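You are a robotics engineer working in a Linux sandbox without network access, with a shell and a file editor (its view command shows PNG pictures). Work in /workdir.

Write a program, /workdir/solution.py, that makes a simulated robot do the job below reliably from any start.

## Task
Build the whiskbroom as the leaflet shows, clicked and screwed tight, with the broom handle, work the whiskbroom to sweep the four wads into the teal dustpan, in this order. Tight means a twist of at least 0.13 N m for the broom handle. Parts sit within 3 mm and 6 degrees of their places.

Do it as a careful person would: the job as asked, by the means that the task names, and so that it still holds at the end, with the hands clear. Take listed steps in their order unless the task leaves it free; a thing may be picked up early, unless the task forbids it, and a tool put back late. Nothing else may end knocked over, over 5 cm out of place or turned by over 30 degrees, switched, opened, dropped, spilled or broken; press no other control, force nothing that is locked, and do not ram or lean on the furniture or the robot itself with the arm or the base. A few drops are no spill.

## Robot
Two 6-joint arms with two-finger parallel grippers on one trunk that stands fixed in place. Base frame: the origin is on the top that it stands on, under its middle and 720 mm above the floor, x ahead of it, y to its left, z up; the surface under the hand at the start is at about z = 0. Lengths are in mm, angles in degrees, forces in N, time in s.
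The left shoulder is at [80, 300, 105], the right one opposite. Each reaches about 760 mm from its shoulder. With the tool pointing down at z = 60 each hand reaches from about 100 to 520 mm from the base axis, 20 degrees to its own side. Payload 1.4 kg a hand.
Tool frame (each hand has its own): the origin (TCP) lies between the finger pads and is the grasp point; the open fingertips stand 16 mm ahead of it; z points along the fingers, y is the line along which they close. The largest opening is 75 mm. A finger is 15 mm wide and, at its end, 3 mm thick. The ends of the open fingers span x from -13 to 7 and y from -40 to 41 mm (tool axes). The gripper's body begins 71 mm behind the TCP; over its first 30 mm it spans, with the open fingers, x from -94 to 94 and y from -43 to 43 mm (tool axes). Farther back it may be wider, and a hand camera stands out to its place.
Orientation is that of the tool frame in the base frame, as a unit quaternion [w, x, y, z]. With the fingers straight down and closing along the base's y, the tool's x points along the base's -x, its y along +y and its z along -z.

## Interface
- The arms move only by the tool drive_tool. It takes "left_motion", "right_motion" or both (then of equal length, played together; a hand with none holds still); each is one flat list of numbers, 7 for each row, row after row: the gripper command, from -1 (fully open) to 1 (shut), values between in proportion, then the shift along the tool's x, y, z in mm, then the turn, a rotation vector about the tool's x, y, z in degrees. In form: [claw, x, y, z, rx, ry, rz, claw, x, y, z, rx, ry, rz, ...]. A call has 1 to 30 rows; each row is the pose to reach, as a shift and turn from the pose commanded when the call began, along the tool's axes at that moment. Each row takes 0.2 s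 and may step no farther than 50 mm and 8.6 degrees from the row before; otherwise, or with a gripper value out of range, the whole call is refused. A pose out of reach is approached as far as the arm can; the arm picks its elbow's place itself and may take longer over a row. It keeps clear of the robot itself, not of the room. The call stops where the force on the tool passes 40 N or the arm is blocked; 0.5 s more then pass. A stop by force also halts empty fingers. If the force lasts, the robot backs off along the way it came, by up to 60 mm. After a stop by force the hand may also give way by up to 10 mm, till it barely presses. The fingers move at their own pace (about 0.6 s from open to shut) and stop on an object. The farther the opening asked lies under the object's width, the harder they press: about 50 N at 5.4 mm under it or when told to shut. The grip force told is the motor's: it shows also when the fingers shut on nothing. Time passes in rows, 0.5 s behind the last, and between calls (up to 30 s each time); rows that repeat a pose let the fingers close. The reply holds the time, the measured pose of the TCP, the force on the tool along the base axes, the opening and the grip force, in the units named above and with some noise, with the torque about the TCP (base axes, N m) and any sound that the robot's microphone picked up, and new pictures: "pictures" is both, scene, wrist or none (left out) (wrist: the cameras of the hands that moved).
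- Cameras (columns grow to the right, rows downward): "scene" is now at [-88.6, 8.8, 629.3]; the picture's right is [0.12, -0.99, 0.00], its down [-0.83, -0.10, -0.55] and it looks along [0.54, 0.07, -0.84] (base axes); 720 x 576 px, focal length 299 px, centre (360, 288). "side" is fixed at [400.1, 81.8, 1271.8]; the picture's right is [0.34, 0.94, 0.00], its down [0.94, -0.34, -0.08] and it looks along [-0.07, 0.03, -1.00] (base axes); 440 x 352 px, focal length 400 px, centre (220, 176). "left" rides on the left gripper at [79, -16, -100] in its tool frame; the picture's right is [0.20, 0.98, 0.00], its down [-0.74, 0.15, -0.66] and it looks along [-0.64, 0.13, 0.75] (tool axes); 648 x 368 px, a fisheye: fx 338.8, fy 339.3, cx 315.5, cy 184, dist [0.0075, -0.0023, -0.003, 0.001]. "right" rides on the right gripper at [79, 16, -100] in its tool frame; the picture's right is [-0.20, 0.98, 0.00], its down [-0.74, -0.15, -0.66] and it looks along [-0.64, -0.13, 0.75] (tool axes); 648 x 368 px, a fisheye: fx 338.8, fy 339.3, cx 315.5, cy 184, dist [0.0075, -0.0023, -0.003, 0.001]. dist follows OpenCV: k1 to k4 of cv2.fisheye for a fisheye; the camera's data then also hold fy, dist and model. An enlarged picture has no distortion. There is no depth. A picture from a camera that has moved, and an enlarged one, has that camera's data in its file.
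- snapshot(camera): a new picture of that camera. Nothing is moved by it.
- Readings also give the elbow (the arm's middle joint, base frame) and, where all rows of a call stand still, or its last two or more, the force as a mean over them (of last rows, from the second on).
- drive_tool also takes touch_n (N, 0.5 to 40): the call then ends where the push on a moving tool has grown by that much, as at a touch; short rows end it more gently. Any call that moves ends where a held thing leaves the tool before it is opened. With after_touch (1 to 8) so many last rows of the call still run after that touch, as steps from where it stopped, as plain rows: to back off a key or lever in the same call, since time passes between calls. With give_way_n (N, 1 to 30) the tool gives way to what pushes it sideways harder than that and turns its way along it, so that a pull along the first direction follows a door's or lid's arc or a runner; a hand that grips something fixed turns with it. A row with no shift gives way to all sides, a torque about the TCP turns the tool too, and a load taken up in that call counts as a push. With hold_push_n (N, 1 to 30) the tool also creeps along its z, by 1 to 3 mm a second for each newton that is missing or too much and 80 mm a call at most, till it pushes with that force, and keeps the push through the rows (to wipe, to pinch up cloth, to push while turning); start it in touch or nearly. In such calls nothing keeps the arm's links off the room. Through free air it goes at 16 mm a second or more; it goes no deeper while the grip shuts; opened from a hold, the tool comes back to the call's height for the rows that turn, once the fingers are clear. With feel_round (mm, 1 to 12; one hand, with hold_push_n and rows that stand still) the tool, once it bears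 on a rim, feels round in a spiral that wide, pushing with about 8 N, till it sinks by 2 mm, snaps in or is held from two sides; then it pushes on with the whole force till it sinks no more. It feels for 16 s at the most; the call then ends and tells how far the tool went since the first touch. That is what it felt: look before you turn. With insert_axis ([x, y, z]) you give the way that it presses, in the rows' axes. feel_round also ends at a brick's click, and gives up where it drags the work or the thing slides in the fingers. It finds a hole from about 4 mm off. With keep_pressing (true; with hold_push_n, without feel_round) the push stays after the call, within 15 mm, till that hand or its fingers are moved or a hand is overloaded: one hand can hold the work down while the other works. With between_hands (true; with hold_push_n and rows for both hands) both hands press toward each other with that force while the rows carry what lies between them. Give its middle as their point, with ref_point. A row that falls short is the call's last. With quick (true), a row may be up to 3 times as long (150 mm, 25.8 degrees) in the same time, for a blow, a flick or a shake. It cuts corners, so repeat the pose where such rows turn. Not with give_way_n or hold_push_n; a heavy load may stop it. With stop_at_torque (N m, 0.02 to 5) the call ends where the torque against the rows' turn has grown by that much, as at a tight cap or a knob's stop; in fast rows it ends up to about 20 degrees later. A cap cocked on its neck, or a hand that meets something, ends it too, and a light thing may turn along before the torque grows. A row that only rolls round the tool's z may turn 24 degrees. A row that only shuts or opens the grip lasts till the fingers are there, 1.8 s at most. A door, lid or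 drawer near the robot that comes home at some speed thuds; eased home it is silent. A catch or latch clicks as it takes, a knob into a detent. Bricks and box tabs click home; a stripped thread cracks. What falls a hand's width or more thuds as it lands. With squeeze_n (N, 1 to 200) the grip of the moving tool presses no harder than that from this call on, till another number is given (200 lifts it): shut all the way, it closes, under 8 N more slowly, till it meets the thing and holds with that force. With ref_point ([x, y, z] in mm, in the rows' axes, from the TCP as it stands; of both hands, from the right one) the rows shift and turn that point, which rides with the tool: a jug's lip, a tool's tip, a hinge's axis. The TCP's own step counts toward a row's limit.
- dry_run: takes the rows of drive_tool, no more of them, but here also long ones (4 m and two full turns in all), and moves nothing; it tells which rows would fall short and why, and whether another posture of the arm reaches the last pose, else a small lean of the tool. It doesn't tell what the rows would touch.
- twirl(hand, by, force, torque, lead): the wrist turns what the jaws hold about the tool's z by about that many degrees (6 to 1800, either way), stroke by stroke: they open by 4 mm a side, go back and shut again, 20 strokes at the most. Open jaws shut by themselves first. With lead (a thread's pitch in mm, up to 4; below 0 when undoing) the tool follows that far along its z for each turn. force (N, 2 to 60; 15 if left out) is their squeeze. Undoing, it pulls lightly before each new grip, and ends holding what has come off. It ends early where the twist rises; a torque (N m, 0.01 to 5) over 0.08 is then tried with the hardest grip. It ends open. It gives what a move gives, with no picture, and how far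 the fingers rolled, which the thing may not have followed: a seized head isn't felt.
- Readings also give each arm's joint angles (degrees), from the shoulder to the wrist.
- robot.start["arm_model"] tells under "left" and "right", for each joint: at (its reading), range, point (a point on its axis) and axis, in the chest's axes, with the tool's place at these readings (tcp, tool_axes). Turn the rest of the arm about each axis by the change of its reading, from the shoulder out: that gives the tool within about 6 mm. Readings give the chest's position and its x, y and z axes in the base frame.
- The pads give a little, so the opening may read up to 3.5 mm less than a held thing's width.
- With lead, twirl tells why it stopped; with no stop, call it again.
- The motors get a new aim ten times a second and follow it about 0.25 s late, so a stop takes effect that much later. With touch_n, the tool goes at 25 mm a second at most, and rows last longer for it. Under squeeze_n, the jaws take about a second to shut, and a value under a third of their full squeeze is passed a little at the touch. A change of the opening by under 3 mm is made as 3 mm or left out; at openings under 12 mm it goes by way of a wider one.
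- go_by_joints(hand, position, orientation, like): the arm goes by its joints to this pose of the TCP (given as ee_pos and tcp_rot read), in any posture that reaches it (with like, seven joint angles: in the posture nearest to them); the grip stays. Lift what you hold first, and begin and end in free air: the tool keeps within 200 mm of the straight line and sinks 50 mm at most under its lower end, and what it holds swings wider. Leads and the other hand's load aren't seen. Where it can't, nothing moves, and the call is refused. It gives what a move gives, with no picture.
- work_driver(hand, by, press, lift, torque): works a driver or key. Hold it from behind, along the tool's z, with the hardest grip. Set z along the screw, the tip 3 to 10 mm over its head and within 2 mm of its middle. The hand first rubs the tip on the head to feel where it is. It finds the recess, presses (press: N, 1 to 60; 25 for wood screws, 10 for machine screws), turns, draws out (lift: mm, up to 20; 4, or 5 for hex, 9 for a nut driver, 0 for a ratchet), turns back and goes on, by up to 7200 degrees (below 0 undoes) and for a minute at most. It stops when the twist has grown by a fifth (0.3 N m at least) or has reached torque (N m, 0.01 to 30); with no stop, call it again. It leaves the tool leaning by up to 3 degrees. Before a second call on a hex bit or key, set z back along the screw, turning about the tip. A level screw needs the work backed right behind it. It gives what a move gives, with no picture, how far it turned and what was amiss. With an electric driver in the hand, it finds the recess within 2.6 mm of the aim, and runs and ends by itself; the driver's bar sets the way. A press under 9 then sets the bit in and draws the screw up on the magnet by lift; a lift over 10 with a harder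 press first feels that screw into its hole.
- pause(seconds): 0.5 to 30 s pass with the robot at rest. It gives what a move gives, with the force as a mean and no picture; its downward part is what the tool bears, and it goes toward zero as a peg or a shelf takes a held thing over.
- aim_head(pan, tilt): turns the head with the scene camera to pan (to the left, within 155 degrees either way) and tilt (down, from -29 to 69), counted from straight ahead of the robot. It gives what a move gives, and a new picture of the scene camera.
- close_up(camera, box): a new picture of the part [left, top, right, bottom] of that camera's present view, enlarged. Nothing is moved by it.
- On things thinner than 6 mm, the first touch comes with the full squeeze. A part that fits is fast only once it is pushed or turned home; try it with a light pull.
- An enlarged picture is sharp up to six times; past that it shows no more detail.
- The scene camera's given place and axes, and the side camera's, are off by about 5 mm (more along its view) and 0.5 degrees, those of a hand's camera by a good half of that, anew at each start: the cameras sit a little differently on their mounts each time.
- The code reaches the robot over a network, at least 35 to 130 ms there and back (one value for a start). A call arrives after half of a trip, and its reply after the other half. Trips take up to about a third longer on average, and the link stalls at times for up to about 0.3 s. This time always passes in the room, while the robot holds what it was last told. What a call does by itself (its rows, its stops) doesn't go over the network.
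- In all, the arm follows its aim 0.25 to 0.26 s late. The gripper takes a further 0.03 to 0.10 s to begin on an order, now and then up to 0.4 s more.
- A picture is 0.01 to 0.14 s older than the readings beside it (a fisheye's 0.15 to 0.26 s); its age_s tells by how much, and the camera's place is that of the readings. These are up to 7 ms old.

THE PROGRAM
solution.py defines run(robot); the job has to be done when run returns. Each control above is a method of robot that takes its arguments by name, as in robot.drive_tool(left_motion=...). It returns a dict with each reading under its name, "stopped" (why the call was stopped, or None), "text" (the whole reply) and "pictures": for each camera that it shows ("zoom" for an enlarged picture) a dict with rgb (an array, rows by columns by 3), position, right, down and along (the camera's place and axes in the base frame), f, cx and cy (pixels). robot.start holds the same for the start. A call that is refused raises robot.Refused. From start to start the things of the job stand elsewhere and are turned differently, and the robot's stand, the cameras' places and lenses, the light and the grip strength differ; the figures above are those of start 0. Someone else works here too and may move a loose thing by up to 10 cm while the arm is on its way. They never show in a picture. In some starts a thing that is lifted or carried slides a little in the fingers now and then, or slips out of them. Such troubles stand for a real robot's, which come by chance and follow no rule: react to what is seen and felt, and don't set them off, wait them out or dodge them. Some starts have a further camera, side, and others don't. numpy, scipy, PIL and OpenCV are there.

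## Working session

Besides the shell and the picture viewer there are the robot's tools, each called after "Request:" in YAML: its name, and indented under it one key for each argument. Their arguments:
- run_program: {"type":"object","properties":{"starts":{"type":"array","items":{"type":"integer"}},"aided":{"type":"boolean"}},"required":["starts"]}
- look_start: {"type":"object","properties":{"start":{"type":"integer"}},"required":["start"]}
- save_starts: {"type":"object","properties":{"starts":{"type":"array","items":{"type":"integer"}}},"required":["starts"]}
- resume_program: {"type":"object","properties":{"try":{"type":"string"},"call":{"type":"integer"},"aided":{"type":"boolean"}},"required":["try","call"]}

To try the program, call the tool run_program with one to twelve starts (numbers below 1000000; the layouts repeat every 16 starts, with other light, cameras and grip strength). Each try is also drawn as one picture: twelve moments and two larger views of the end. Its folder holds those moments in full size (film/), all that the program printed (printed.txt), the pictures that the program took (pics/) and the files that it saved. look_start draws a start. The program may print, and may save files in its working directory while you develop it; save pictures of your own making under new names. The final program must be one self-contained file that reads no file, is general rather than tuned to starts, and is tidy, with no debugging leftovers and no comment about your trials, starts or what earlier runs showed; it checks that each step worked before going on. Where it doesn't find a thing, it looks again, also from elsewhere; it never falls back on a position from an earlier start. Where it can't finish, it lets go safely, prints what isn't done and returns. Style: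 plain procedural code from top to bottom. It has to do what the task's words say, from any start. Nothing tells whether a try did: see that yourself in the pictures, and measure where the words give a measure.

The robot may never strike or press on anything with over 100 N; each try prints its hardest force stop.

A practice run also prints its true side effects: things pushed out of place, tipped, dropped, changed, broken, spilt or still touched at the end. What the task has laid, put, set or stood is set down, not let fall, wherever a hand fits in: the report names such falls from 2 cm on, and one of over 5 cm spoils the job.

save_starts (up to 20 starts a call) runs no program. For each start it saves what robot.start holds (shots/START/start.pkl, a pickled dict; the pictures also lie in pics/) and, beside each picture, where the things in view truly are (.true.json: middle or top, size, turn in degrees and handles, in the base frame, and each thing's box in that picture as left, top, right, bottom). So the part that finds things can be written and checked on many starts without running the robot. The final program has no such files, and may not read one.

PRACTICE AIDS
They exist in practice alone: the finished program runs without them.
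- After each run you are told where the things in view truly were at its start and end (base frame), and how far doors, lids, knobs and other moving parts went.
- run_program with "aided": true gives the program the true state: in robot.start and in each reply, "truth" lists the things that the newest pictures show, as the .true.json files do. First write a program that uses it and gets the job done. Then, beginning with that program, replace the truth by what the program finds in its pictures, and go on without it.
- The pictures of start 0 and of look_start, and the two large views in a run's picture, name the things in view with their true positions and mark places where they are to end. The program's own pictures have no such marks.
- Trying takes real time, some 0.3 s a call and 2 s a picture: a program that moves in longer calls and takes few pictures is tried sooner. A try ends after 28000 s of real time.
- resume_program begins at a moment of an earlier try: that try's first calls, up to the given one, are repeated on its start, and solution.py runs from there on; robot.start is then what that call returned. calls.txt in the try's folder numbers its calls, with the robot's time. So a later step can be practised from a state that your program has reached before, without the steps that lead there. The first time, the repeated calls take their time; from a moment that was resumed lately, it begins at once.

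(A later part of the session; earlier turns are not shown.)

```bash
cd /workdir; cat src/50_move.py
```

```text
# ---------------------------------------------------------------- keeping clear


def put_thing(name, shape, pose=np.eye(4)):
    """Note where a thing stands, so that the arms keep clear of it."""
    world["things"][name] = {"shape": shape, "pose": pose, "planes": placed_planes(shape, pose)}


def put_part(name, pose):
    put_thing(name, PARTS[name]["shape"], pose)
    world["last seen"][name] = middle_of(name, pose)


def pose_of(name):
    return world["things"][name]["pose"]


def all_solids(but=()):
    return [planes for name, thing in world["things"].items() if name not in but for planes in thing["planes"]]


def skin(shape, spacing):
    """Points along all edges of a shape and across its faces."""
    points = []
    for body in shape:
        corners = body["corners"]
        for a, b, c in corners[ConvexHull(corners).simplices]:
            n = int(max(length(b - a), length(c - a), length(c - b)) / spacing * 1.5) + 1
            points += [a + ((b - a) * i + (c - a) * j) / n for i in range(n + 1) for j in range(n + 1 - i)]
    points = np.array(points)
    return np.vstack([body["corners"] for body in shape]
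                     + [points[np.unique(np.floor(points / spacing), axis=0, return_index=True)[1]]])


def balls(points, radius):
    return np.c_[points, np.full(len(points), radius)]


FINGER_SKIN = skin(finger_shape(0, 1), 9)
HAND_BALLS = np.vstack([balls([(x, y, -77) for x in (-79, -55, -30, -8) for y in (-32, -11, 11, 32)], 14),
                        balls([(-72, 0, -95)], 22), balls([(-44, 0, z) for z in (-105, -125, -145, -170)], 32)])
LINK_BALLS = ((0, balls([(0, 0, z) for z in (-80, -40, 0)], 55)),
              (1, balls([(0, 0, z) for z in range(0, 265, 44)], 48)),
              (2, np.vstack([balls([(-60, 0, z) for z in range(35, 246, 35)], 45), balls([(-35, 0, -5)], 70)])),
              (3, balls([(0, 0, 37)], 42)))


def robot_balls(hand, joints, width):
    """Balls that fill the arm, the gripper and what it holds; those of the arm's foot come first."""
    arm = arms[hand]
    poses = links(hand, joints + arm["calibration"][OFFSET])
    base = base_pose(arm["calibration"])
    finger = FINGER_SKIN + (0, width / 2, 0)
    camera = carry(camera_mount(hand, arm["calibration"]), (0, 0, -10))
    on_tool = np.vstack([balls([camera], 21), balls(np.linspace(camera, (-44, 0, -113), 7)[1:5], 11), HAND_BALLS,
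                         balls(finger, 0), balls(finger * (1, -1, 1), 0), arm["load"]])
    return np.vstack([np.c_[carry(base @ poses[link], group[:, :3]), group[:, 3]]
                      for link, group in LINK_BALLS + ((6, on_tool),)])


def clearance_test(hand, but=(), width=None):
    """A function that tells how far the arm stays from everything at given joint angles."""
    solids = all_solids(but)
    width = opening(hand) if width is None else width
    other = robot_balls(OTHER[hand], read_joints(OTHER[hand]), opening(OTHER[hand]))
    other = np.vstack([other[other[:, 3] > 0], other[other[:, 3] == 0][::12] + (0, 0, 0, 8)])
    foot, arm_count = 10, sum(len(group) for _, group in LINK_BALLS)

    def gap_between(a, b):
        return (cdist(a[:, :3], b[:, :3]) - a[:, 3:] - b[:, 3]).min()

    def clearance(joints):
        own = robot_balls(hand, joints, width)
        free = own[foot:]
        return min((gaps(solids, free[:, :3]) - free[:, 3]).min(), gap_between(own, other) - 40,
                   gap_between(own[arm_count:], own[:foot]) - 5,
                   gap_between(own[arm_count:arm_count + 1], own[foot:arm_count]) + 15)

    return clearance


# ---------------------------------------------------------------- moving

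SHAKE = np.array([1, -0.8, -0.9, -1.8, 2, 2])
MOST_LEAD = np.array([0.7, 1.1, 1.2, 1.9, 1.6, 1.5])
CARRYING_SPEED = 0.6


def play(hand, aims, **options):
    """Send joint aims as rows, with more rows put in where a step would be too long."""
    arm = arms[hand]
    aims = [aim for a, b in zip([arm["aim"]] + aims, aims) for aim in np.linspace(a, b, int(stride(hand, a, b) / 1.06) + 2)[1:]]
    for first in range(0, len(aims), 30):
        back = inverse(links(hand, arm["aim"])[-1])
        rows = []
        for aim in aims[first:first + 30]:
            step = back @ links(hand, aim)[-1]
            rows += [arm["claw"], *step[:3, 3], *turn_vector(step)]
            note_aim(hand, aim)
        reply = call("drive_tool", **{hand + "_motion": [float(x) for x in rows]}, pictures="none", **options)
        why = reply["stopped"] or next((key for key in reply if "out of reach" in key), None)
        if why:
            arm["aim"], arm["astray"] = read_joints(hand), True
            raise Trouble(f"the {hand} arm did not get through: {why}")


def anchor(hand):
    """After a stop, make the robot's aim agree again with the one that rows are counted from."""
    arm = arms[hand]
    if arm.pop("astray", False):
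        pose = links(hand, arm["aim"])[-1]
        vector = np.radians(turn_vector(pose))
        call("go_by_joints", hand=hand, position=pose[:3, 3].tolist(), like=list(world["reading"][hand + "_joint angles"]),
             orientation=[math.cos(length(vector) / 2), *(unit(vector) * math.sin(length(vector) / 2)).tolist()])


def stride(hand, a, b):
    """How many rows at full speed lie between two sets of joint angles."""
    change = change_between(links(hand, a)[-1], links(hand, b)[-1])
    return max(length(change[:3]) / 44, length(change[3:]) / 7.6, np.abs(a - b).max() / 9)


def timed(hand, corners, speed):
    """Joint aims, one for each row, that ease along a path at a share of the full speed."""
    fine = [corners[0]]
    for a, b in zip(corners, corners[1:]):
        fine += list(np.linspace(a, b, int(np.abs(a - b).max() / 3) + 2)[1:])
    way = np.cumsum([0] + [stride(hand, a, b) + 1e-9 for a, b in zip(fine, fine[1:])]) / speed
    for count in range(1, 1000):
        steps = np.minimum(1, 0.4 * np.minimum(np.arange(count) + 1, count - np.arange(count) - 0.3))
        if steps.sum() >= way[-1]:
            break
    marks = np.cumsum(steps) / steps.sum() * way[-1]
    return list(np.array([np.interp(marks, way, column) for column in np.array(fine).T]).T)


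def find_path(hand, goal, margin, but=()):
    """Corners of a path to the goal's joint angles that keeps a margin except near its ends, or None."""
    clearance = clearance_test(hand, but)
    ends = (read_joints(hand), goal)
    end_gaps = [clearance(end) - 1.5 for end in ends]

    def is_clear(a, b):
        way, part = max(length((b - a) * JOINT_LEVER), 1), 0.0
        while True:
            joints = a + (b - a) * min(part, 1)
            gap = clearance(joints)
            if gap < min(margin, *(end_gap + 0.04 * length((joints - end) * JOINT_LEVER)
                                   for end, end_gap in zip(ends, end_gaps))):
                return False
            if part >= 1:
                return True
            part += max(0.8 * gap, 8) / way

    if end_gaps[1] < -2:
        return None
    if is_clear(*ends):
        return list(ends)
    chance = np.random.default_rng(0)
    trees = [[[end]] for end in ends]
    for attempt in range(700):
        tree, other = trees[attempt % 2], trees[1 - attempt % 2]
        path = tree[chance.integers(len(tree))]
        step = chance.normal(size=6) * chance.uniform(1, 12) * (1, 1, 1, 1, 1.5, 2.5)
        via = path[-1] + step + chance.uniform(-12, 0) * np.array([0, 1, 0, chance.uniform(-1, 0.5), 0, 0])
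        via = np.clip(via, JOINT_RANGE[:, 0] + 2.5, JOINT_RANGE[:, 1] - 2.5)
        if joint_room(via) < 2 or not is_clear(path[-1], via):
            continue
        tree.append(path + [via])
        nearest = min(other, key=lambda path: length((path[-1] - via) * JOINT_LEVER))
        for meeting in (nearest, other[chance.integers(len(other))]):
            if is_clear(via, meeting[-1]):
                corners = (tree[-1] + meeting[::-1])[::1 - 2 * (attempt % 2)]
                short = [0]
                while short[-1] < len(corners) - 1:
                    short.append(next(i for i in range(len(corners) - 1, short[-1], -1)
                                      if i == short[-1] + 1 or is_clear(corners[short[-1]], corners[i])))
                return [corners[i] for i in short]
    return None


def travel(hand, goal, but=()):
    """Take the arm through free air to the goal's joint angles."""
    corners = find_path(hand, goal, world["margin"], but) or find_path(hand, goal, world["margin"] / 3, but)
    if corners is None:
        raise Trouble(f"the {hand} arm found no clear way")
    arms[hand]["watching"] = False
    speed = CARRYING_SPEED if "held" in arms[hand] else 1.0
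    play(hand, timed(hand, [arms[hand]["aim"]] + corners[1:], speed) + [goal])
    anchor(hand)


def joints_along(hand, poses):
    joints = [joints_for(hand, pose, spare=0.8) for pose in poses]
    if any(step is None for step in joints):
        raise Trouble(f"the {hand} arm does not reach that far")
    return joints


def aims_along(hand, poses):
    """The joint aims that hold the tool at poses against the weight of what it carries."""
    return np.array([joints - load_torques(hand, links(hand, joints)) / STIFFNESS for joints in joints_along(hand, poses)])


def poses_between(a, b, step):
    change = change_between(a, b)
    count = int(max(length(change[:3]) / step, length(change[3:]) / min(6, step))) + 1
    return [nudged(a, change * (i + 1) / count) for i in range(count)]


def follow(hand, poses, leads=0):
    """Lead the tool through poses, one for each row, pulling each joint ahead by its friction."""
    joints, aims = read_joints(hand), aims_along(hand, poses)
    steps = np.diff(aims, axis=0, prepend=[joints - load_torques(hand, links(hand, joints)) / STIFFNESS])
    play(hand, list(aims + FRICTION_LAG * np.clip(steps / 0.06, -1, 1) + leads))


def glide(hand, goal, step=8.0):
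    """Move the tool in a straight line, by about step mm a row."""
    follow(hand, poses_between(tool_now(hand), goal, step))


def come_in(hand, start, goal, lead, shake=0):
    """Go back to a pose and come from there to the goal, with a lead on each joint.

    Friction leaves the same error each time, and more surely so if all joints are
    shaken loose first. Gives the lead that would have made up for the error.
    """
    far, near = aims_along(hand, [start, goal]) + lead
    loose = far + SHAKE
    play(hand, [far] + [loose, loose, far, far] * shake + [(far + near) / 2, near, near])
    return lead + joints_along(hand, [goal])[0] - arms[hand]["calibration"][PLAY] * arm_state(hand)[2] - read_joints(hand)


def settle(hand, start, goal, point, within, shake=0, tries=4, lead=None):
    """Come in to a pose again and again until a point that rides with the tool is where it should be.

    Height counts less than the place seen from above. Gives the joints' lead.
    """
    far, near = joints_along(hand, [start, goal])
    if lead is None:
        lead = FRICTION_LAG * np.clip((near - far) / 0.3, -1, 1)
    for attempt in range(tries):
        better = come_in(hand, start, goal, lead, shake)
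        now = tool_now(hand)
        miss = length((carry(now, point) - carry(goal, point)) * (1, 1, 0.5))
        if max(miss, length(change_between(now, goal)[3:]) / 1.3) < within * (1 + attempt / 8) or attempt == tries - 1:
            return lead
        lead = np.clip(lead + (better - lead) * (1 if attempt == 0 else 0.6), -MOST_LEAD, MOST_LEAD)


def set_jaws(hand, width, squeeze=200):
    """Open or shut the fingers with the arm at rest."""
    arms[hand]["claw"] = float(np.clip(1 - width / 37.5, -1, 1))
    play(hand, [arms[hand]["aim"]], squeeze_n=squeeze)


def hold(hand, name, pose):
    """Note that a part, which is now at this pose, rides in the hand."""
    world["things"].pop(name, None)
    in_tool = inverse(tool_now(hand)) @ pose
    arms[hand]["held"] = name, in_tool
    arms[hand]["load"] = balls(carry(in_tool, skin(PARTS[name]["shape"], 9)), 0)


def held_pose(hand):
    return tool_now(hand) @ arms[hand]["held"][1]


def note_release(hand, pose):
    """Note that the held part is no longer in the hand but at a pose."""
    put_part(arms[hand].pop("held")[0], pose)
    arms[hand]["load"] = np.zeros((0, 4))
    arms[hand].pop("best share", None)


def let_go(hand, width, pose):
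    note_release(hand, pose)
    set_jaws(hand, width)


# ---------------------------------------------------------------- looking


def go_to_look(hand, target, radius, distance, toward=None, slack=25.0, but=(), apart=(), sights=()):
    """Bring the hand's camera to a clear view of a ball round the target.

    toward is the wanted direction of the view, apart lists directions to keep away from,
    and sights are points that matter more than the rest.
    """
    arm = arms[hand]
    target = np.asarray(target, float)
    mount = camera_mount(hand, arm["calibration"])
    clearance = clearance_test(hand)
    screens = all_solids(UNSEEN + tuple(but)) + sum(hand_solids(OTHER[hand]).values(), [])
    here = read_joints(hand)
    chance = np.random.default_rng(len(arm["fixes"]))
    probes = target + np.vstack([circle(0.7 * radius, 0, 12), circle(0.35 * radius, 0, 6), (0, 0, 0)])
    probes = np.vstack([probes, *list(sights) * 3])
    sideways = max(0.05, 0.7 - radius / distance)
    options = []
    for attempt in range(2500):
        if len(options) >= 30 or (attempt > 1000 and options):
            break
        wanted = -UP if toward is None else unit(toward)
        direction = unit(wanted + chance.normal(size=3) * np.radians(slack) * 0.6 * (1 + attempt / 1500))
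        far = distance * chance.uniform(0.9, 1.2 + attempt / 2500)
        in_camera = unit([chance.uniform(-sideways, sideways), chance.uniform(-0.5, -0.2), 1])
        camera = frame(target - far * direction, direction, chance.normal(size=3)) @ inverse(frame((0, 0, 0), in_camera, (1, 0, 0)))
        joints = joints_for(hand, camera @ inverse(mount), spare=3)
        if joints is None or any(angle_between(direction, other) < 30 for other in apart):
            continue
        if clearance(joints) < world["margin"] + 3:
            continue
        fingers = placed_planes(gripper_shape(opening(hand)), camera @ inverse(mount))
        covered = hidden(screens + fingers, camera[:3, 3], probes).mean()
        options.append((angle_between(direction, wanted) / slack + 3 * far / distance + 8 * covered
                        + np.abs(joints - here).max() / 90, attempt, joints))
    for _, _, joints in sorted(options)[:4]:
        if find_path(hand, joints, world["margin"]) is not None:
            travel(hand, joints)
            return rest(hand)
    raise Trouble(f"the {hand} camera found no place to look from")


def rest(hand):
    """Wait until the arm has stopped swinging."""
    for _ in range(3):
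        before = read_pose(hand)
        call("pause", seconds=0.5)
        if length(change_between(before, read_pose(hand)) * (1, 1, 1, 3, 3, 3)) < 0.8:
            break
```

```bash
cd /workdir; cat src/55_grip.py src/60_start.py
```

```text
# ---------------------------------------------------------------- choosing a grip


def hand_balls(width):
    finger = FINGER_SKIN + (0, width / 2, 0)
    return np.vstack([HAND_BALLS, balls(finger, 0), balls(finger * (1, -1, 1), 0)])


def grips(name, twins, firm, weak=(), axis=np.eye(4)):
    """The ways to hold a part, firm ones and such as only carry it, and the turns that leave it looking the same.

    Each kind is the height on the axis that is gripped, how far along the pads that is,
    the width there, the headings from which it may be taken, and a cost.
    """
    solids = placed_planes(PARTS[name]["shape"], np.eye(4))
    options = []
    for kind in [*firm, *weak]:
        height, depth, width, headings, cost = kind
        around = hand_balls(width + 3)
        for toward in headings:
            for lean in range(-132, 133, 3):
                tool = axis @ leaning((0, 0, height), toward, lean) @ shift(0, 0, -depth)
                if (gaps(solids, carry(tool, around[:, :3])) - 1.2 * around[:, 3]).min() > 0:
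                    options.append((tool, width, cost + abs(lean) / 40, kind in weak))
    return {**dict(zip(("tools", "widths", "costs", "weak"), map(np.array, zip(*options)))), "twins": np.array(twins)}


def all_grips():
    half, round_ = [np.eye(4), turn_z(180)], [turn_z(yaw) for yaw in range(0, 360, 10)]

    def flipped(height):
        return round_ + [shift(0, 0, height) @ turn_x(180) @ twin for twin in round_]

    sides = ((24.4, [0]), (18, [90]))
    tuft = grips(TUFTS[0], half, [(92, depth, *side, cost) for side in sides for depth, cost in ((9, 0), (12, 2))],
                 [(60, 11, 21, [0], 4), (77, 11, 11.6, [90], 4)])
    return {"shoulder": grips("shoulder", half, [(34, 6, 30, [90], 0)], [(68, 7, 10, range(0, 180, 15), 3)]),
            "collar": grips("collar", flipped(12), [(10.6, 9, 29, [0], 0), (6, 9, 29, [0], 0), (8, 12, 29, [0], 2)]),
            "handle": grips("handle", round_, [(48, 6, 21, [0], 0), (48, 10, 21, [0], 2)]),
            "sleeve": grips("sleeve", flipped(47), [(24, 6, 25.5, [0], 0), (38, 6, 25.5, [0], 0.5), (24, 10, 25.5, [0], 2)]),
            "cap": grips("cap", half, [(10.6, 9, 25, range(0, 180, 10), 0), (6, 10, 25, range(0, 180, 10), 0)]),
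            "broom": grips("broom", half, [(170, 6, 21, range(-10, 11, 5), 0)]),
            "dustpan": grips("dustpan", half[:1], [(way, 6, 24, range(0, 360, 10), way / 20) for way in (22, 40, 60)], axis=PAN_HANDLE),
            **{name: tuft for name in TUFTS}}


FLOORS = ("table", "mat", "holders")
SPARE_WIDTH = 15


def backed(tool, way=35):
    """The pose from which the tool comes to a grip."""
    return shift(way * unit(UP - tool[:3, 2])) @ tool


def station(pose, *moves, weak=0.0, steepest=180):
    """A place for a part, with the motions that the hand must be able to make with it there.

    weak is what a weak grip costs there, and steepest the lean beyond which the tool pushes badly.
    """
    return {"pose": pose, "moves": moves or (shift(0, 0, 40),), "weak": weak, "steepest": steepest}


def hopeful_costs(hand, name, place):
    """What each grip on each twin of the part costs at a station, as far as reach and the ground tell."""
    ways = world["grips"][name]
    tools = place["pose"] @ ways["twins"][:, None] @ ways["tools"]
    joints = rough_joints(hand, tools)
    room = joint_room(joints)
    ok = room > 2.5
    for move in place["moves"]:
        room[ok] = np.minimum(room[ok], joint_room(rough_joints(hand, move @ tools[ok])))
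        ok = room > 2.5
    half = np.broadcast_to(ways["widths"], ok.shape)[ok][:, None, None] / 2 + SPARE_WIDTH / 2
    corners = np.array([(x, side * y, z, 0, side) for side in (-1, 1) for x, y, z in ((6.5, 3, 15.5), (-6.5, 3, 15.5), (-94, 25, -51))]
                       + [(*carry(camera_mount(hand, arms[hand]["calibration"]), (0, 0, -10)), 21, 0)])
    points = corners[:, :3] + half * np.outer(corners[:, 4], (0, 1, 0))
    points = points @ tools[ok][:, :3, :3].transpose(0, 2, 1) + tools[ok][:, None, :3, 3]
    floors = [planes for floor in FLOORS for planes in world["things"][floor]["planes"]]
    heights = gaps(floors, points.reshape(-1, 3)).reshape(-1, len(corners)) - corners[:, 3]
    costs = np.full(ok.shape, np.inf)
    costs[ok] = np.where(heights.min(1) > 0, 2 / (heights.min(1).clip(0) + 0.5) + 20 / room[ok] + 12 / (heights[:, 2:].min(1, initial=99, where=corners[2:, 2] < 0).clip(0) + 2)
                         + 10 * np.abs(tools[ok][:, 2, 1]) + np.abs(joints[ok][:, 4] - 90) / 30, np.inf)
    leans = np.degrees(np.arccos(-tools[..., 2, 2].clip(-1, 1)))
    return costs + np.where(ways["weak"], place["weak"], 0) + (leans - place["steepest"]).clip(0) / 5


def crowding(hand, name, place, tool, width):
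    """What it costs that other things are near when the tool grips the part at a station."""
    clearance = clearance_test(hand, (name,) + FLOORS[:2], width + SPARE_WIDTH)
    gap = 10.0
    for pose in [tool, backed(tool), backed(tool, 15)] + [move @ tool for move in place["moves"]]:
        joints = joints_for(hand, pose)
        gap = min(gap, -1 if joints is None else clearance(joints))
        if gap < 1:
            return np.inf
    return 10 / gap - 1


def spare_stations(name):
    """Free places where a part can be put down to be taken in another way."""
    part = PARTS[name]
    spots = [(-125, -40, MAT_TOP), (-125, 50, MAT_TOP)]
    if name == "broom":
        spots = [(x, y, MAT_TOP * (y < 300)) for x, y in ((-125, -10), (-150, -10), (-125, -60), (-200, 500))]
    points = skin(part["shape"], 12)
    others = all_solids((name,) + FLOORS)
    places = []
    for rest in part["rests"]:
        upright = rest[2, 2] > 0.99
        if upright and name in TUFTS + ["broom"]:
            continue
        round_ = upright and len(world["grips"][name]["twins"]) > 2
        for spot in spots + [(x, y, HOLDER_TOP) for x, y in HOLDERS[:1] if upright and name == "cap"]:
            for yaw in range(0, 1 if round_ else 180 if upright else 360, 10 if upright else 30):
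                pose = shift(spot) @ turn_z(yaw) @ rest
                if gaps(others, carry(pose, points)).min() > 15:
                    places.append(station(pose))
    return places


def plan_move(hand, name, here, goal):
    """Choose how to take a part and where to bring it: to the goal, or to where it can be taken better.

    Gives the tool's pose for the grip, the width gripped, the part's new pose and whether that is the goal.
    """
    ways = world["grips"][name]
    places = [here, goal]
    costs = np.array([hopeful_costs(hand, name, place) for place in places]) + ways["costs"] / 2
    best, checked = costs.min(1), set()
    for _ in range(3000):
        to_go, take_up = [best[1]], []
        for _ in range(3 * (len(places) > 2)):
            take_up.append(best[2:] + to_go[-1])
            to_go.append((best[2:] + take_up[-1].min(1)[:, None]).min(0) + 8)
        totals = best[0] + np.array(to_go)
        if totals.min() > 22 and len(places) == 2:
            places += spare_stations(name)
            costs = np.concatenate([costs, [hopeful_costs(hand, name, place) + ways["costs"] / 2 for place in places[2:]]])
            best = costs.min(1)
            continue
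        if totals.min() == np.inf:
            break
        regrips, grip = np.unravel_index(totals.argmin(), totals.shape)
        chain = [(0, grip)]
        for later in take_up[:regrips][::-1]:
            via = (best[2:, grip] + later.min(1)).argmin()
            chain += [(via + 2, grip), (via + 2, later[via].argmin())]
            grip = chain[-1][1]
        chain = [(i, costs[i, :, grip].argmin(), grip) for i, grip in chain + [(1, grip)]]
        tools = [places[i]["pose"] @ ways["twins"][twin] @ ways["tools"][grip] for i, twin, grip in chain]
        if checked.issuperset(chain):
            return tools[0], ways["widths"][chain[0][2]], tools[1] @ inverse(tools[0]) @ here["pose"], regrips == 0
        for (i, twin, grip), tool in zip(chain, tools):
            if (i, twin, grip) not in checked:
                checked.add((i, twin, grip))
                costs[i, twin, grip] += crowding(hand, name, places[i], tool, ways["widths"][grip])
                best[i, grip] = costs[i, :, grip].min()
    raise Trouble(f"the {hand} hand found no way to take the {name}")


def can_move(hand, name, goal):
    try:
        return bool(plan_move(hand, name, station(pose_of(name)), goal))
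    except Trouble:
        return False


# ---------------------------------------------------------------- getting ready

PARTS_MIDDLE = np.array([-50, -270, 12.0])
LOOSE = ["shoulder", "sleeve", "collar", "cap"]


def begin(robot):
    """Set up what is known of the arms and the room before anything is seen."""
    world.clear()
    world.update({"robot": robot, "reading": robot.start, "things": {}, "margin": 25.0, "built": ["bar"], "heard": "",
                  "last seen": {name: PARTS_MIDDLE for name in PARTS}, "in holder": {"handle", *TUFTS}, "searches": 0,
                  "put on": None})
    for hand in SIDE:
        lens = robot.start["pictures"][hand]
        camera = shift(lens["position"])
        camera[:3, :3] = np.array([lens["right"], lens["down"], lens["along"]]).T
        left, _, right = np.linalg.svd(camera[:3, :3])
        camera[:3, :3] = left @ right
        calibration = CALIBRATION_GUESS.copy()
        calibration[:2] = -415, -30
        arms[hand] = {"calibration": calibration, "aim": read_joints(hand), "lag": np.zeros(6), "pull": np.zeros(6), "claw": -1.0,
                      "fixes": [], "watching": False,
                      "doubt": np.diag(CALIBRATION_DOUBT ** 2), "first": read_joints(hand),
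                      "mount": inverse(read_pose(hand)) @ camera, "load": np.zeros((0, 4)),
                      "lens": (lens["f"], (lens["cx"], lens["cy"]), lens["rgb"].shape[:2])}
    put_thing("table", [block((-900, 900), (-900, 1200), (-50, 0))])
    put_thing("mat", [MAT])
    put_thing("posts", POSTS + [SPARE_PEG])
    put_thing("parts' space", [block((-260, 130), (-410, -110), (0, 130))])
    put_thing("dustpan's space", [block((-220, 330), (320, 720), (0, 80))])
    put_part("bar", np.eye(4))
    put_thing("holders", HOLDER_BLOCKS)
    for name, (x, y) in zip(TUFTS, HOLDERS):
        put_part(name, shift(x, y, MAT_TOP))
    put_part("handle", shift(HANDLE_PEG))
    put_room("left")
    world["grips"] = all_grips()


# Joint angles from which each hand's camera sees the mat and the jig, well above everything.
SURVEY = {"left": [(40, -3, 87, 79, 92, 24), (51, 29, 53, 81, 99, 64), (12, -5, 109, 45, 42, 56),
                   (22, 16, 80, 81, 72, -34), (65, 3, 96, 75, 120, -103), (76, -47, 135, 46, 123, -98)],
          "right": [(53, 9, 79, 78, 93, 32), (44, 31, 48, 80, 95, 80), (-11, -13, 109, 72, 36, 2),
                    (28, 20, 74, 77, 36, -18), (73, 10, 93, 84, 125, -80), (55, -22, 110, 68, 102, -106)]}


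def put_room(hand):
    """Note the fixed surroundings and the space behind the jig, which are known from the robot's foot."""
    base = base_pose(arms[hand]["calibration"])
    first = arms[hand]["first"]
    base[:3, 3] += tool_at(hand, first)[:3, 3] - carry(base, links(hand, first)[-1][:3, 3])
    jig = inverse(base)[0, 3]
    put_thing("room", [block((jig + 290, 900), (-900, 1200), (0, 900)), block((-300, 800), (-600, -500), (0, 900)),
                       box(30, 30, 0, 700), box(55, 55, 0, 40)], base)
    put_thing("edge's space", [block((-300, 900), (770, 900), (0, 20))], base)
    put_thing("cloth's space", [solid([(jig + x, y, z) for x, z in ((95, 0), (95, 70), (200, 115), (290, 115), (290, 0))
                                       for y in (100, 335)])], base)
    put_thing("leaflet's space", [solid([(x, y, z) for x, z in ((450, 0), (620, 275), (700, 0), (700, 275))
                                         for y in (-480, 110)])], base)


def find_kit(hand):
    """Look at the kit from several sides until the arm knows where it stands."""
    views = []
    for joints in SURVEY[hand]:
        travel(hand, np.array(joints, float))
        rest(hand)
        views.append(take_picture(hand))
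        views[-1]["fixed"] = fix_on_kit(views[-1])
    for view in views:
        view["fixed"] = view["fixed"] or fix_on_kit(view)
    if sum(view["fixed"] for view in views) < 3:
        raise Trouble(f"the {hand} camera did not find the kit")
    learn_grey(hand, [view for view in views if view["fixed"]])
    put_room(hand)
    world["survey"] = views


def rise():
    """Lift both hands out from among the things."""
    for hand in SIDE:
        play(hand, timed(hand, [arms[hand]["aim"], arms[hand]["aim"] - (0, 22, 0, 0, 0, 0)], 0.7))


def park(hand):
    if np.abs(arms[hand]["aim"] - PARKED[hand]).max() > 1:
        travel(hand, PARKED[hand])


def find_loose_parts():
    """Find the leaflet and the parts that lie about."""
    wide = []
    for toward in ((0.3, 0.1, -1), (0.1, -0.6, -1), (0.7, 0.5, -1)):
        go_to_look("right", PARTS_MIDDLE, 250, 330, toward, slack=15)
        wide.append(take_picture("right", PARTS_MIDDLE, 250))
        fix_on_kit(wide[-1])
    find_leaflet(world["survey"] + wide)
    find_parts(LOOSE, wide, PARTS_MIDDLE, 260)
    world["things"].pop("parts' space", None)
    world["margin"] = 12.0
```

```bash
cd /workdir; cat src/70_fetch.py
```

```text
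# ---------------------------------------------------------------- fetching parts


def study_from_here(hand, target, radius):
    """A picture of a place; a wide one from the same spot tells where exactly the camera is."""
    view, wide = take_picture(hand, target, radius), take_picture(hand)
    if fix_on_kit(wide):
        view["camera"] = wide["camera"]
    return view


def study(hand, target, radius, distance, toward=None, **options):
    go_to_look(hand, target, radius, distance, toward, **options)
    return study_from_here(hand, target, radius)


def direction_of(view, target):
    return unit(target - view["camera"][:3, 3])


def inspect(hand, name):
    """Look closely at a part from two sides; tells whether it is near where it was last seen."""
    middle, radius = middle_of(name, pose_of(name)), PARTS[name]["radius"]
    views = []
    for side in (-1, 1):
        toward = carry(turn_z(heading(middle - true_links(hand, PARKED[hand])[0][:3, 3]) + 45 * side), (1, 0, -1))
        views.append(study(hand, middle, radius + 20, 130 + 1.3 * radius, toward, but=[name],
                           apart=[direction_of(view, middle) for view in views]))
    pose, fit = best_pose(name, views, middle, [world["things"].pop(name)["pose"]])
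    if fit > 0.5:
        put_part(name, pose)
    return fit > 0.5


def search(name):
    """Find a part anew, first near where it was last seen and then all over the table."""
    world["things"].pop(name, None)
    world["in holder"].discard(name)
    last = world["last seen"][name]
    areas = [(x, y) for x in (-200, 0) for y in (-350, -120, 120, 350)]
    areas.sort(key=lambda area: length(area - last[:2]))
    for centre, radius in [(last[:2], 140), (last[:2], 250)] + [(area, 180) for area in areas]:
        hand = "left" if centre[1] > 0 else "right"
        park(OTHER[hand])
        put_thing("parts' space", [drum((radius, 0), (radius, 80))], shift(*centre, 0))
        world["searches"] += 1
        views = []
        for around in (-110, 0, 110):
            toward = carry(turn_z(around + wrap(37 * world["searches"], 90)), (0.45, 0, -1))
            try:
                views.append(study(hand, (*centre, 12), radius, 170 + 0.6 * radius, toward, slack=15))
            except Trouble:
                continue
        del world["things"]["parts' space"]
        if len(views) > 1:
            find_parts([name], views, centre, radius)
        if name in world["things"]:
            return
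    raise Trouble(f"the {name} was not found")


def last_look(hand, name):
    """The small motion that brings a part from where it was seen to where it shows now; None if it is gone."""
    pose = pose_of(name)
    middle = middle_of(name, pose)
    views = [take_picture(hand, middle, PARTS[name]["radius"] + 15)]
    doubt = np.array([1.5, 1.5, 0.7, 0.2, 0.2, 1])
    motion, share = fit_edges(views, {name: pose}, shift(middle), doubt, 3)
    moved = climb(name, patches(name, views, middle), pose, [0, 1])[1]
    other, other_share = fit_edges(views, {name: moved}, shift(middle), doubt, 3)
    if other_share > share + 0.1 and length((other @ moved - motion @ pose)[:3, 3]) > 4:
        return None
    return motion if share > 0.25 else None


def take(hand, name, tool, width):
    """Close the fingers on a part at a pose of the tool, after a last look at it."""
    set_jaws(hand, width + SPARE_WIDTH)
    travel(hand, joints_along(hand, [backed(tool)])[0])
    rest(hand)
    arms[hand]["taken from"] = [] if name in world["in holder"] else [pose_of(name)]
    world["in holder"].discard(name)
    motion = last_look(hand, name)
    if motion is None:
        raise Trouble(f"the {name} is not where it was seen")
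    pose, tool = motion @ pose_of(name), motion @ tool
    glide(hand, backed(tool, 8), 6)
    settle(hand, backed(tool, 8), tool, np.zeros(3), 1.2)
    set_jaws(hand, 0)
    gripped = opening(hand)
    if abs(gripped - width + 1) > 4:
        set_jaws(hand, width + SPARE_WIDTH)
        glide(hand, backed(tool))
        raise Trouble(f"the fingers missed the {name}: they shut to {gripped} mm")
    arms[hand]["gripped"], arms[hand]["troubles"] = gripped, 0
    off_middle = carry(inverse(tool_now(hand)), tool[:3, 3])[1]
    hold(hand, name, shift(-off_middle * tool[:3, 1]) @ pose)


def tool_for(hand, pose):
    """The tool's pose that brings the held part to a pose."""
    return pose @ inverse(arms[hand]["held"][1])


def release(hand, pose):
    """Open the fingers on a part that rests at a pose and take the hand away."""
    name, tool = held(hand)[0], tool_now(hand)
    let_go(hand, opening(hand) + SPARE_WIDTH, pose)
    on_stick = name in ("handle", "sleeve", "cap", "broom") and pose[2, 2] > 0.9 and tool[2, 3] > 150
    glide(hand, tool @ shift(0, 0, -35) if on_stick else backed(tool), 6)


def set_down(hand, pose):
    """Stand the held part at a pose and take the hand away."""
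    travel(hand, joints_along(hand, [shift(0, 0, 18) @ tool_for(hand, pose)])[0])
    rest(hand)
    check_hold(hand, [take_picture(hand, middle_of(*held(hand)), PARTS[held(hand)[0]]["radius"] + 10)])
    tool = tool_for(hand, pose)
    glide(hand, shift(0, 0, 5) @ tool, 4)
    glide(hand, shift(0, 0, -0.7) @ tool, 1.5)
    release(hand, pose)


def put_aside(hand):
    """Set the held part down where it was taken from or at a free place, whichever suits the grip."""
    name = held(hand)[0]
    clearance = clearance_test(hand, FLOORS)
    around = hand_balls(opening(hand) + SPARE_WIDTH)
    floors = [planes for floor in FLOORS for planes in world["things"][floor]["planes"]]
    twins = world["grips"][name]["twins"]
    for pose in arms[hand]["taken from"] + [place["pose"] @ twin for place in spare_stations(name) for twin in twins]:
        tool = tool_for(hand, pose)
        joints = [joints_for(hand, step, 3) for step in (tool, shift(0, 0, 18) @ tool, backed(tool))]
        if all(step is not None for step in joints) and (gaps(floors, carry(tool, around[:, :3])) - around[:, 3]).min() > -0.5:
            if min(clearance(joints[0]), clearance_test(hand)(joints[1])) > 5:
                return set_down(hand, pose)
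    raise Trouble(f"no place was found to put the {name} down")


def held(hand):
    return arms[hand]["held"][0], held_pose(hand)


def check_hold(hand, views):
    """Measure how the part sits in the fingers; if it fits badly where it was, try where it may have slid."""
    name, pose = held(hand)
    tool = tool_now(hand)

    def fit(start):
        motion, share = fit_edges(views, {name: start}, tool, np.array([3, 1, 3, 1, 5, 1.0]), 4)
        return share, motion @ start

    share, fitted = fit(pose)
    if share < 0.7 * arms[hand].get("best share", 0.6):
        slides = [shift(x, 0, z) @ turn_y(tip) for x in (-7, 0, 7) for z in (-3, 4, 11) for tip in range(-20, 21, 5)]
        small = patches(name, views, middle_of(name, pose))
        seeds = sorted((tool @ slide @ inverse(tool) @ pose for slide in slides), key=lambda seed: -colour_score(name, small, seed))
        other_share, other = max((fit(seed) for seed in seeds[:10]), key=lambda result: result[0])
        if other_share > share + 0.1:
            share, fitted = other_share, other
    arms[hand]["best share"] = max(share, arms[hand].get("best share", 0))
    hold(hand, name, fitted)
    return share


def choose_hand(name, goal):
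    """The nearer hand if it finds a way to bring a part to its station, else the other one."""
    near = "left" if middle_of(name, pose_of(name))[1] > 0 else "right"
    for hand in (near, OTHER[near]):
        if arms[OTHER[hand]]["watching"] and name in TUFTS and can_move(hand, name, goal):
            return hand
        park(OTHER[hand])
        if can_move(hand, name, goal):
            return hand
    del world["things"][name]
    raise Trouble(f"neither hand found a way to take the {name}")


def fetch(hand, name, goal):
    """Take a part so that it can be brought to its station; gives the pose that it is to have there."""
    for _ in range(4):
        if name not in world["in holder"] and not inspect(hand, name):
            raise Trouble(f"the {name} is not where it was seen")
        lift = shift(0, 0, 100 if name == "broom" else 45)
        tool, width, pose, at_goal = plan_move(hand, name, station(pose_of(name), lift), goal)
        take(hand, name, tool, width)
        glide(hand, lift @ tool_now(hand), 6)
        if at_goal:
            return pose
        set_down(hand, pose)
    raise Trouble(f"the {name} could not be taken the right way")


# ---------------------------------------------------------------- fitting parts


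def post_watcher(hand, joint, radius):
    """Bring the other hand's camera to where it sees the work from the side and is out of the way."""
    tuft = arms[hand]["held"][0] in TUFTS
    put_thing("work space", [block((-250, 60), (-140, 140), (0, 330)) if tuft else drum((60, 0), (60, 330))])
    sight = carry(turn_z(heading(tool_now(hand)[:3, 2]) + 90 * SIDE[hand]), (1, 0, -0.35))
    try:
        study(OTHER[hand], joint, radius, 260 if tuft else 210, sight, slack=15, but=world["built"])
    finally:
        del world["things"]["work space"]
    arms[OTHER[hand]]["watching"] = True


def look_at_broom(hand, point, radius):
    """A picture of the broom round a point; it corrects the arm's idea of where the broom stands."""
    view = take_picture(hand, point, radius)
    built = {name: pose_of(name) for name in world["built"]}
    motion, view["share"] = fit_edges([view], built, shift(point), np.array([1.5, 1.5, 1.5, 0.4, 0.4, 0.4]), 3)
    if view["share"] > 0.25:
        view["camera"] = inverse(motion) @ view["camera"]
        arms[hand]["calibration"][:3] -= carry(motion, point) - point
    return view


def watch_joint(hand, joint, radius):
    """Measure with both cameras where the held part is over the broom."""
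    views = [look_at_broom(side, joint, radius) for side in (hand, OTHER[hand])]
    check_hold(hand, views)
    name, pose = held(hand)
    if name == "cap":
        hold(hand, name, fit_edges(views, {name: pose}, pose, np.array([0.2, 0.2, 0.2, 0.2, 0.2, 10]), 1.5)[0] @ pose)


def bearing(hand, tool, point, force):
    """The joint aims with which the tool, touching at a pose, bears straight down at a point."""
    joints = joints_along(hand, [shift(0, 0, -0.12 * force) @ tool])[0]
    return np.clip(joints + lead_for(hand, joints, point, -force * UP), JOINT_RANGE[:, 0] + 1, JOINT_RANGE[:, 1] - 1)


def push(hand, tool, point, force):
    """Bear down on a point and ease off again; tells whether something snapped home."""
    shares = (0, 0.25, 0.5, 0.75, 0.9, 1, 1, 1, 1, 0.6, 0.3, 0)
    play(hand, [bearing(hand, tool, point, force * share) for share in shares])
    return "snap" in world["heard"] or "click" in world["heard"]


def lower(hand, pose, way, lead, step):
    """Take the held part straight down from a pose, with the joints' lead that brought it there."""
    depths = np.r_[np.linspace(0, way, int(abs(way) / step) + 2)[1:], way]
    play(hand, list(aims_along(hand, [tool_for(hand, shift(0, 0, -depth) @ pose) for depth in depths]) + lead))


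def enter(hand, seat, entry, radius, least):
    """Bring the held part's underside onto what takes it, by least mm or more, and give the joints' lead.

    entry is the way from their first meeting to the seat. A tuft is lined up above its neighbours' heads.
    """
    name = arms[hand]["held"][0]
    rim = shift(0, 0, entry) @ seat
    hover = 16 if name in TUFTS else 2.5
    travel(hand, joints_along(hand, [tool_for(hand, shift(0, 0, hover + 8) @ rim)])[0])
    look = carry(rim, (0, 0, radius / 3))
    if not arms[OTHER[hand]]["watching"]:
        post_watcher(hand, look, radius)
    rest(hand)
    watch_joint(hand, look, radius)
    glide(hand, tool_for(hand, shift(0, 0, hover + 6.5) @ rim), 4)
    lead = None
    for attempt in range(7):
        start, goal = (tool_for(hand, shift(0, 0, height) @ rim) for height in (hover + 6.5, hover))
        lead = settle(hand, start, goal, arms[hand]["held"][1][:3, 3], 0.5, shake=1, lead=lead)
        watch_joint(hand, look, radius)
        off = change_between(rim, held_pose(hand))
        if length(off[:2]) < (1.2 if name in TUFTS else 0.7) + 0.1 * attempt and abs(off[5]) < 2.5 + attempt:
            lower(hand, shift(0, 0, hover) @ rim, hover + 6.5, lead, 2)
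            if name in TUFTS:
                watch_joint(hand, look, radius)
            off = change_between(rim, held_pose(hand))
            if off[2] < -least and length(off[:2]) < 3.5:
                return lead
            lower(hand, held_pose(hand), off[2] - hover - 6.5, lead, 4)
    raise Trouble(f"the {name} did not go on")


# ---------------------------------------------------------------- building the broom

# For each part: the height of its seat, the way that it goes in to get there, how far it must go
# in without a push, the size of the view on the joint, and the pushes with which it snaps home.
JOINTS = {**{name: (16.7, 84.3, 4, 60, (17, 24, 30)) for name in TUFTS},
          "shoulder": (101, 12.7, 4, 90, (20, 26, 32)),
          "collar": (155, 22, 4, 35, ()),
          "handle": (167.5, 9.5, 3.3, 30, ()),
          "sleeve": (227.3, 55.2, 3.5, 30, ()),
          "cap": (274.7, 7.8, 2, 30, (12, 17, 24))}
SLOT_OF = dict(zip(TUFTS, (3, 4, 5, 2, 1, 0)))
ORDER = [TUFTS[i] for i in (0, 3, 1, 4, 5, 2)] + ["shoulder", "collar", "handle", "sleeve", "cap"]
TUFT_DROP = 18
LEAST_TWIST = 0.17


def holder_of(name):
    return next((hand for hand in SIDE if arms[hand].get("held", [None])[0] == name), None)


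def seat_station(name):
    height, entry = JOINTS[name][:2]
    if name in TUFTS:
        return station(shift(0, SLOTS[SLOT_OF[name]], height + TUFT_DROP), shift(0, 0, 92), weak=np.inf)
    strokes = [turn_z(-angle) for angle in (30, 60, 90) if name == "handle"]
    return station(shift(0, 0, height), shift(0, 0, entry + 11), *strokes, weak=3, steepest=60 if name == "cap" else 180)


def put_on(name):
    """Fetch a part and let it down on the broom as far as it goes without a push."""
    height, entry, least, radius, _ = JOINTS[name]
    if holder_of(name) is None:
        if name not in world["things"]:
            search(name)
        world["hand"] = choose_hand(name, seat_station(name))
        world["seat"] = fetch(world["hand"], name, seat_station(name))
        world["seat"][2, 3] = height
    hand, seat = world["hand"], world["seat"]
    lead = enter(hand, seat, entry, radius, least)
    world["heard"], world["grip"] = "", shift(0, 0, -height) @ tool_for(hand, seat)
    if name != "handle":
        lower(hand, shift(0, 0, entry - 6.5) @ seat, entry - 6.5 - TUFT_DROP * (name in TUFTS), lead, 5 if name in TUFTS else 3)
    world["put on"] = name


def height_seen(hand, name, pose, radius):
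    """How high a part that is about at a pose on the broom truly sits, or None if it is not there."""
    view = look_at_broom(hand, pose[:3, 3] + 2.5 * UP if name == "handle" else middle_of(name, pose), radius)
    motion, share = fit_edges([view], {name: pose}, pose, np.array([0.3, 0.3, 3, 0.5, 0.5, 0.01]), 2.5)
    return (motion @ pose)[2, 3] if share > 0.3 else None


def check_seat(hand, name, seat, within):
    """Make sure by looking that a part that has been let go sits on its seat; else it is to be fetched anew."""
    radius = JOINTS[name][3]
    seen = height_seen(OTHER[hand], name, seat, radius) if arms[OTHER[hand]]["watching"] else None
    for side in (-1, 1):
        if seen is None or abs(seen - seat[2, 3]) > within:
            go_to_look(hand, middle_of(name, seat), radius, 170, (1, 0.5 * side, -0.6), but=[name])
            seen = height_seen(hand, name, seat, radius)
    if seen is None or abs(seen - seat[2, 3]) > within:
        world["put on"] = None
        raise Trouble(f"the {name} does not sit home")


def press_tuft(hand, name, seat):
    """Let a tuft go in its slot and press it home with the shut fingertips."""
    if holder_of(name):
        let_go(hand, opening(hand) + 10, seat)
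        glide(hand, shift(0, 0, 15) @ tool_now(hand), 6)
    set_jaws(hand, 0)
    head, tip = carry(seat, (0, 0, 97)), np.array([5, 0, 15.5])
    clearance, options = clearance_test(hand, [name]), []
    for toward in range(-90, 91, 15):
        for lean in range(12, 50, 6):
            top = leaning(head, toward, lean) @ shift(-tip)
            joints = joints_for(hand, shift(0, 0, 22) @ top, 3)
            if joints is not None and clearance(joints) > 8:
                room = joint_room(joints + lead_for(hand, joints, head, -24 * UP))
                options.append((np.abs(joints - read_joints(hand)).max() / 25 + lean / 15 + max(0, 3 - room), toward, top))
    if not options:
        raise Trouble(f"the {hand} hand found no way to press the {name}")
    top = min(options, key=lambda option: option[0])[2]
    for _ in range(2):
        travel(hand, joints_along(hand, [shift(0, 0, 22) @ top])[0])
        glide(hand, shift(0, 0, 10) @ top, 5)
        settle(hand, shift(0, 0, 10) @ top, shift(0, 0, 3) @ top, tip, 1.5)
        snapped = any(push(hand, top, head, force) for force in JOINTS[name][4])
        glide(hand, shift(0, 0, 30) @ top, 6)
        if snapped:
            return
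    check_seat(hand, name, seat, 0.6)


def snap_on(hand, name, seat):
    """Push a part home until it clicks; a weak grip is first changed for a firm one."""
    if holder_of(name) and arms[hand]["gripped"] < 15:
        release(hand, shift(0, 0, max(0, held_pose(hand)[2, 3] - seat[2, 3])) @ seat)
    if not holder_of(name):
        park(OTHER[hand])
        here = station(pose_of(name), shift(0, 0, JOINTS[name][1] + 11), weak=np.inf, steepest=55)
        take(hand, name, *plan_move(hand, name, here, here)[:2])
    if not any(push(hand, tool_for(hand, seat), seat[:3, 3], force) for force in JOINTS[name][4]):
        world["put on"] = None
        raise Trouble(f"the {name} did not click")
    release(hand, seat)


def slide_on(hand, name, seat):
    """Bring a loose fit to rest on its seat."""
    if holder_of(name):
        push(hand, tool_for(hand, seat), seat[:3, 3], 6)
        release(hand, seat)
    check_seat(hand, name, seat, 2.5)


def screw_on(hand, name, seat):
    """Turn the handle down its stud, stroke by stroke with the whole hand going round it, until it is tight."""
    park(OTHER[hand])
    grip = world["grip"]
    if holder_of(name):
        note_release(hand, held_pose(hand))
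    height = pose_of(name)[2, 3]
    if opening(hand) > 30:
        travel(hand, joints_along(hand, [shift(0, 0, height) @ grip @ shift(0, 0, -35)])[0])
        glide(hand, shift(0, 0, height) @ grip, 5)
        set_jaws(hand, 0, 40)
    clearance = clearance_test(hand, ("shoulder", "collar", name), 41)

    def farthest(angles):
        for angle, beyond in zip(angles, angles[1:]):
            joints = joints_for(hand, shift(0, 0, height) @ turn_z(beyond) @ grip, 3)
            if joints is None or clearance(joints) < 8:
                return angle
        return angles[-1]

    begin_at, end_at = farthest(range(0, 45, 5)), farthest(range(0, -135, -5))
    angle, twists, tight = 0, world.setdefault("twists", []), 0
    for _ in range(int(2400 / max(begin_at - end_at, 40))):
        angles = np.r_[np.linspace(angle, end_at, (angle - end_at) // 7 + 2), end_at]
        poses = [shift(0, 0, height + (a - angle) * 1.5 / 360) @ turn_z(a) @ grip for a in angles]
        follow(hand, poses, np.array([bearing(hand, pose, height * UP, 2) - joints_for(hand, pose, 0.8) for pose in poses]))
        twists.append(world["reading"][hand + "_moment"][2])
        set_jaws(hand, 39)
        seen = height_seen(hand, name, shift(0, 0, max(height - 0.4, seat[2, 3])), 28)
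        height = height if seen is None else seen
        put_part(name, shift(0, 0, height))
        tight += twists[-1] > np.percentile(twists, 30) + LEAST_TWIST and height < seat[2, 3] + 2
        angle = begin_at if tight < 2 else (begin_at + end_at) // 2
        angles = np.r_[np.linspace(end_at, angle, (angle - end_at) // 7 + 2), angle]
        follow(hand, [shift(0, 0, height) @ turn_z(a) @ grip for a in angles])
        if tight == 2:
            put_part(name, seat)
            return glide(hand, tool_now(hand) @ shift(0, 0, -35), 6)
        set_jaws(hand, 0, 40)
    raise Trouble("the handle did not get tight")


def add_part(name):
    """Fetch a part, put it on the broom and make it fast."""
    if world["put on"] != name:
        put_on(name)
    fasten = press_tuft if name in TUFTS else screw_on if name == "handle" else snap_on if JOINTS[name][4] else slide_on
    fasten(world["hand"], name, world["seat"])
    world["built"].append(name)
```

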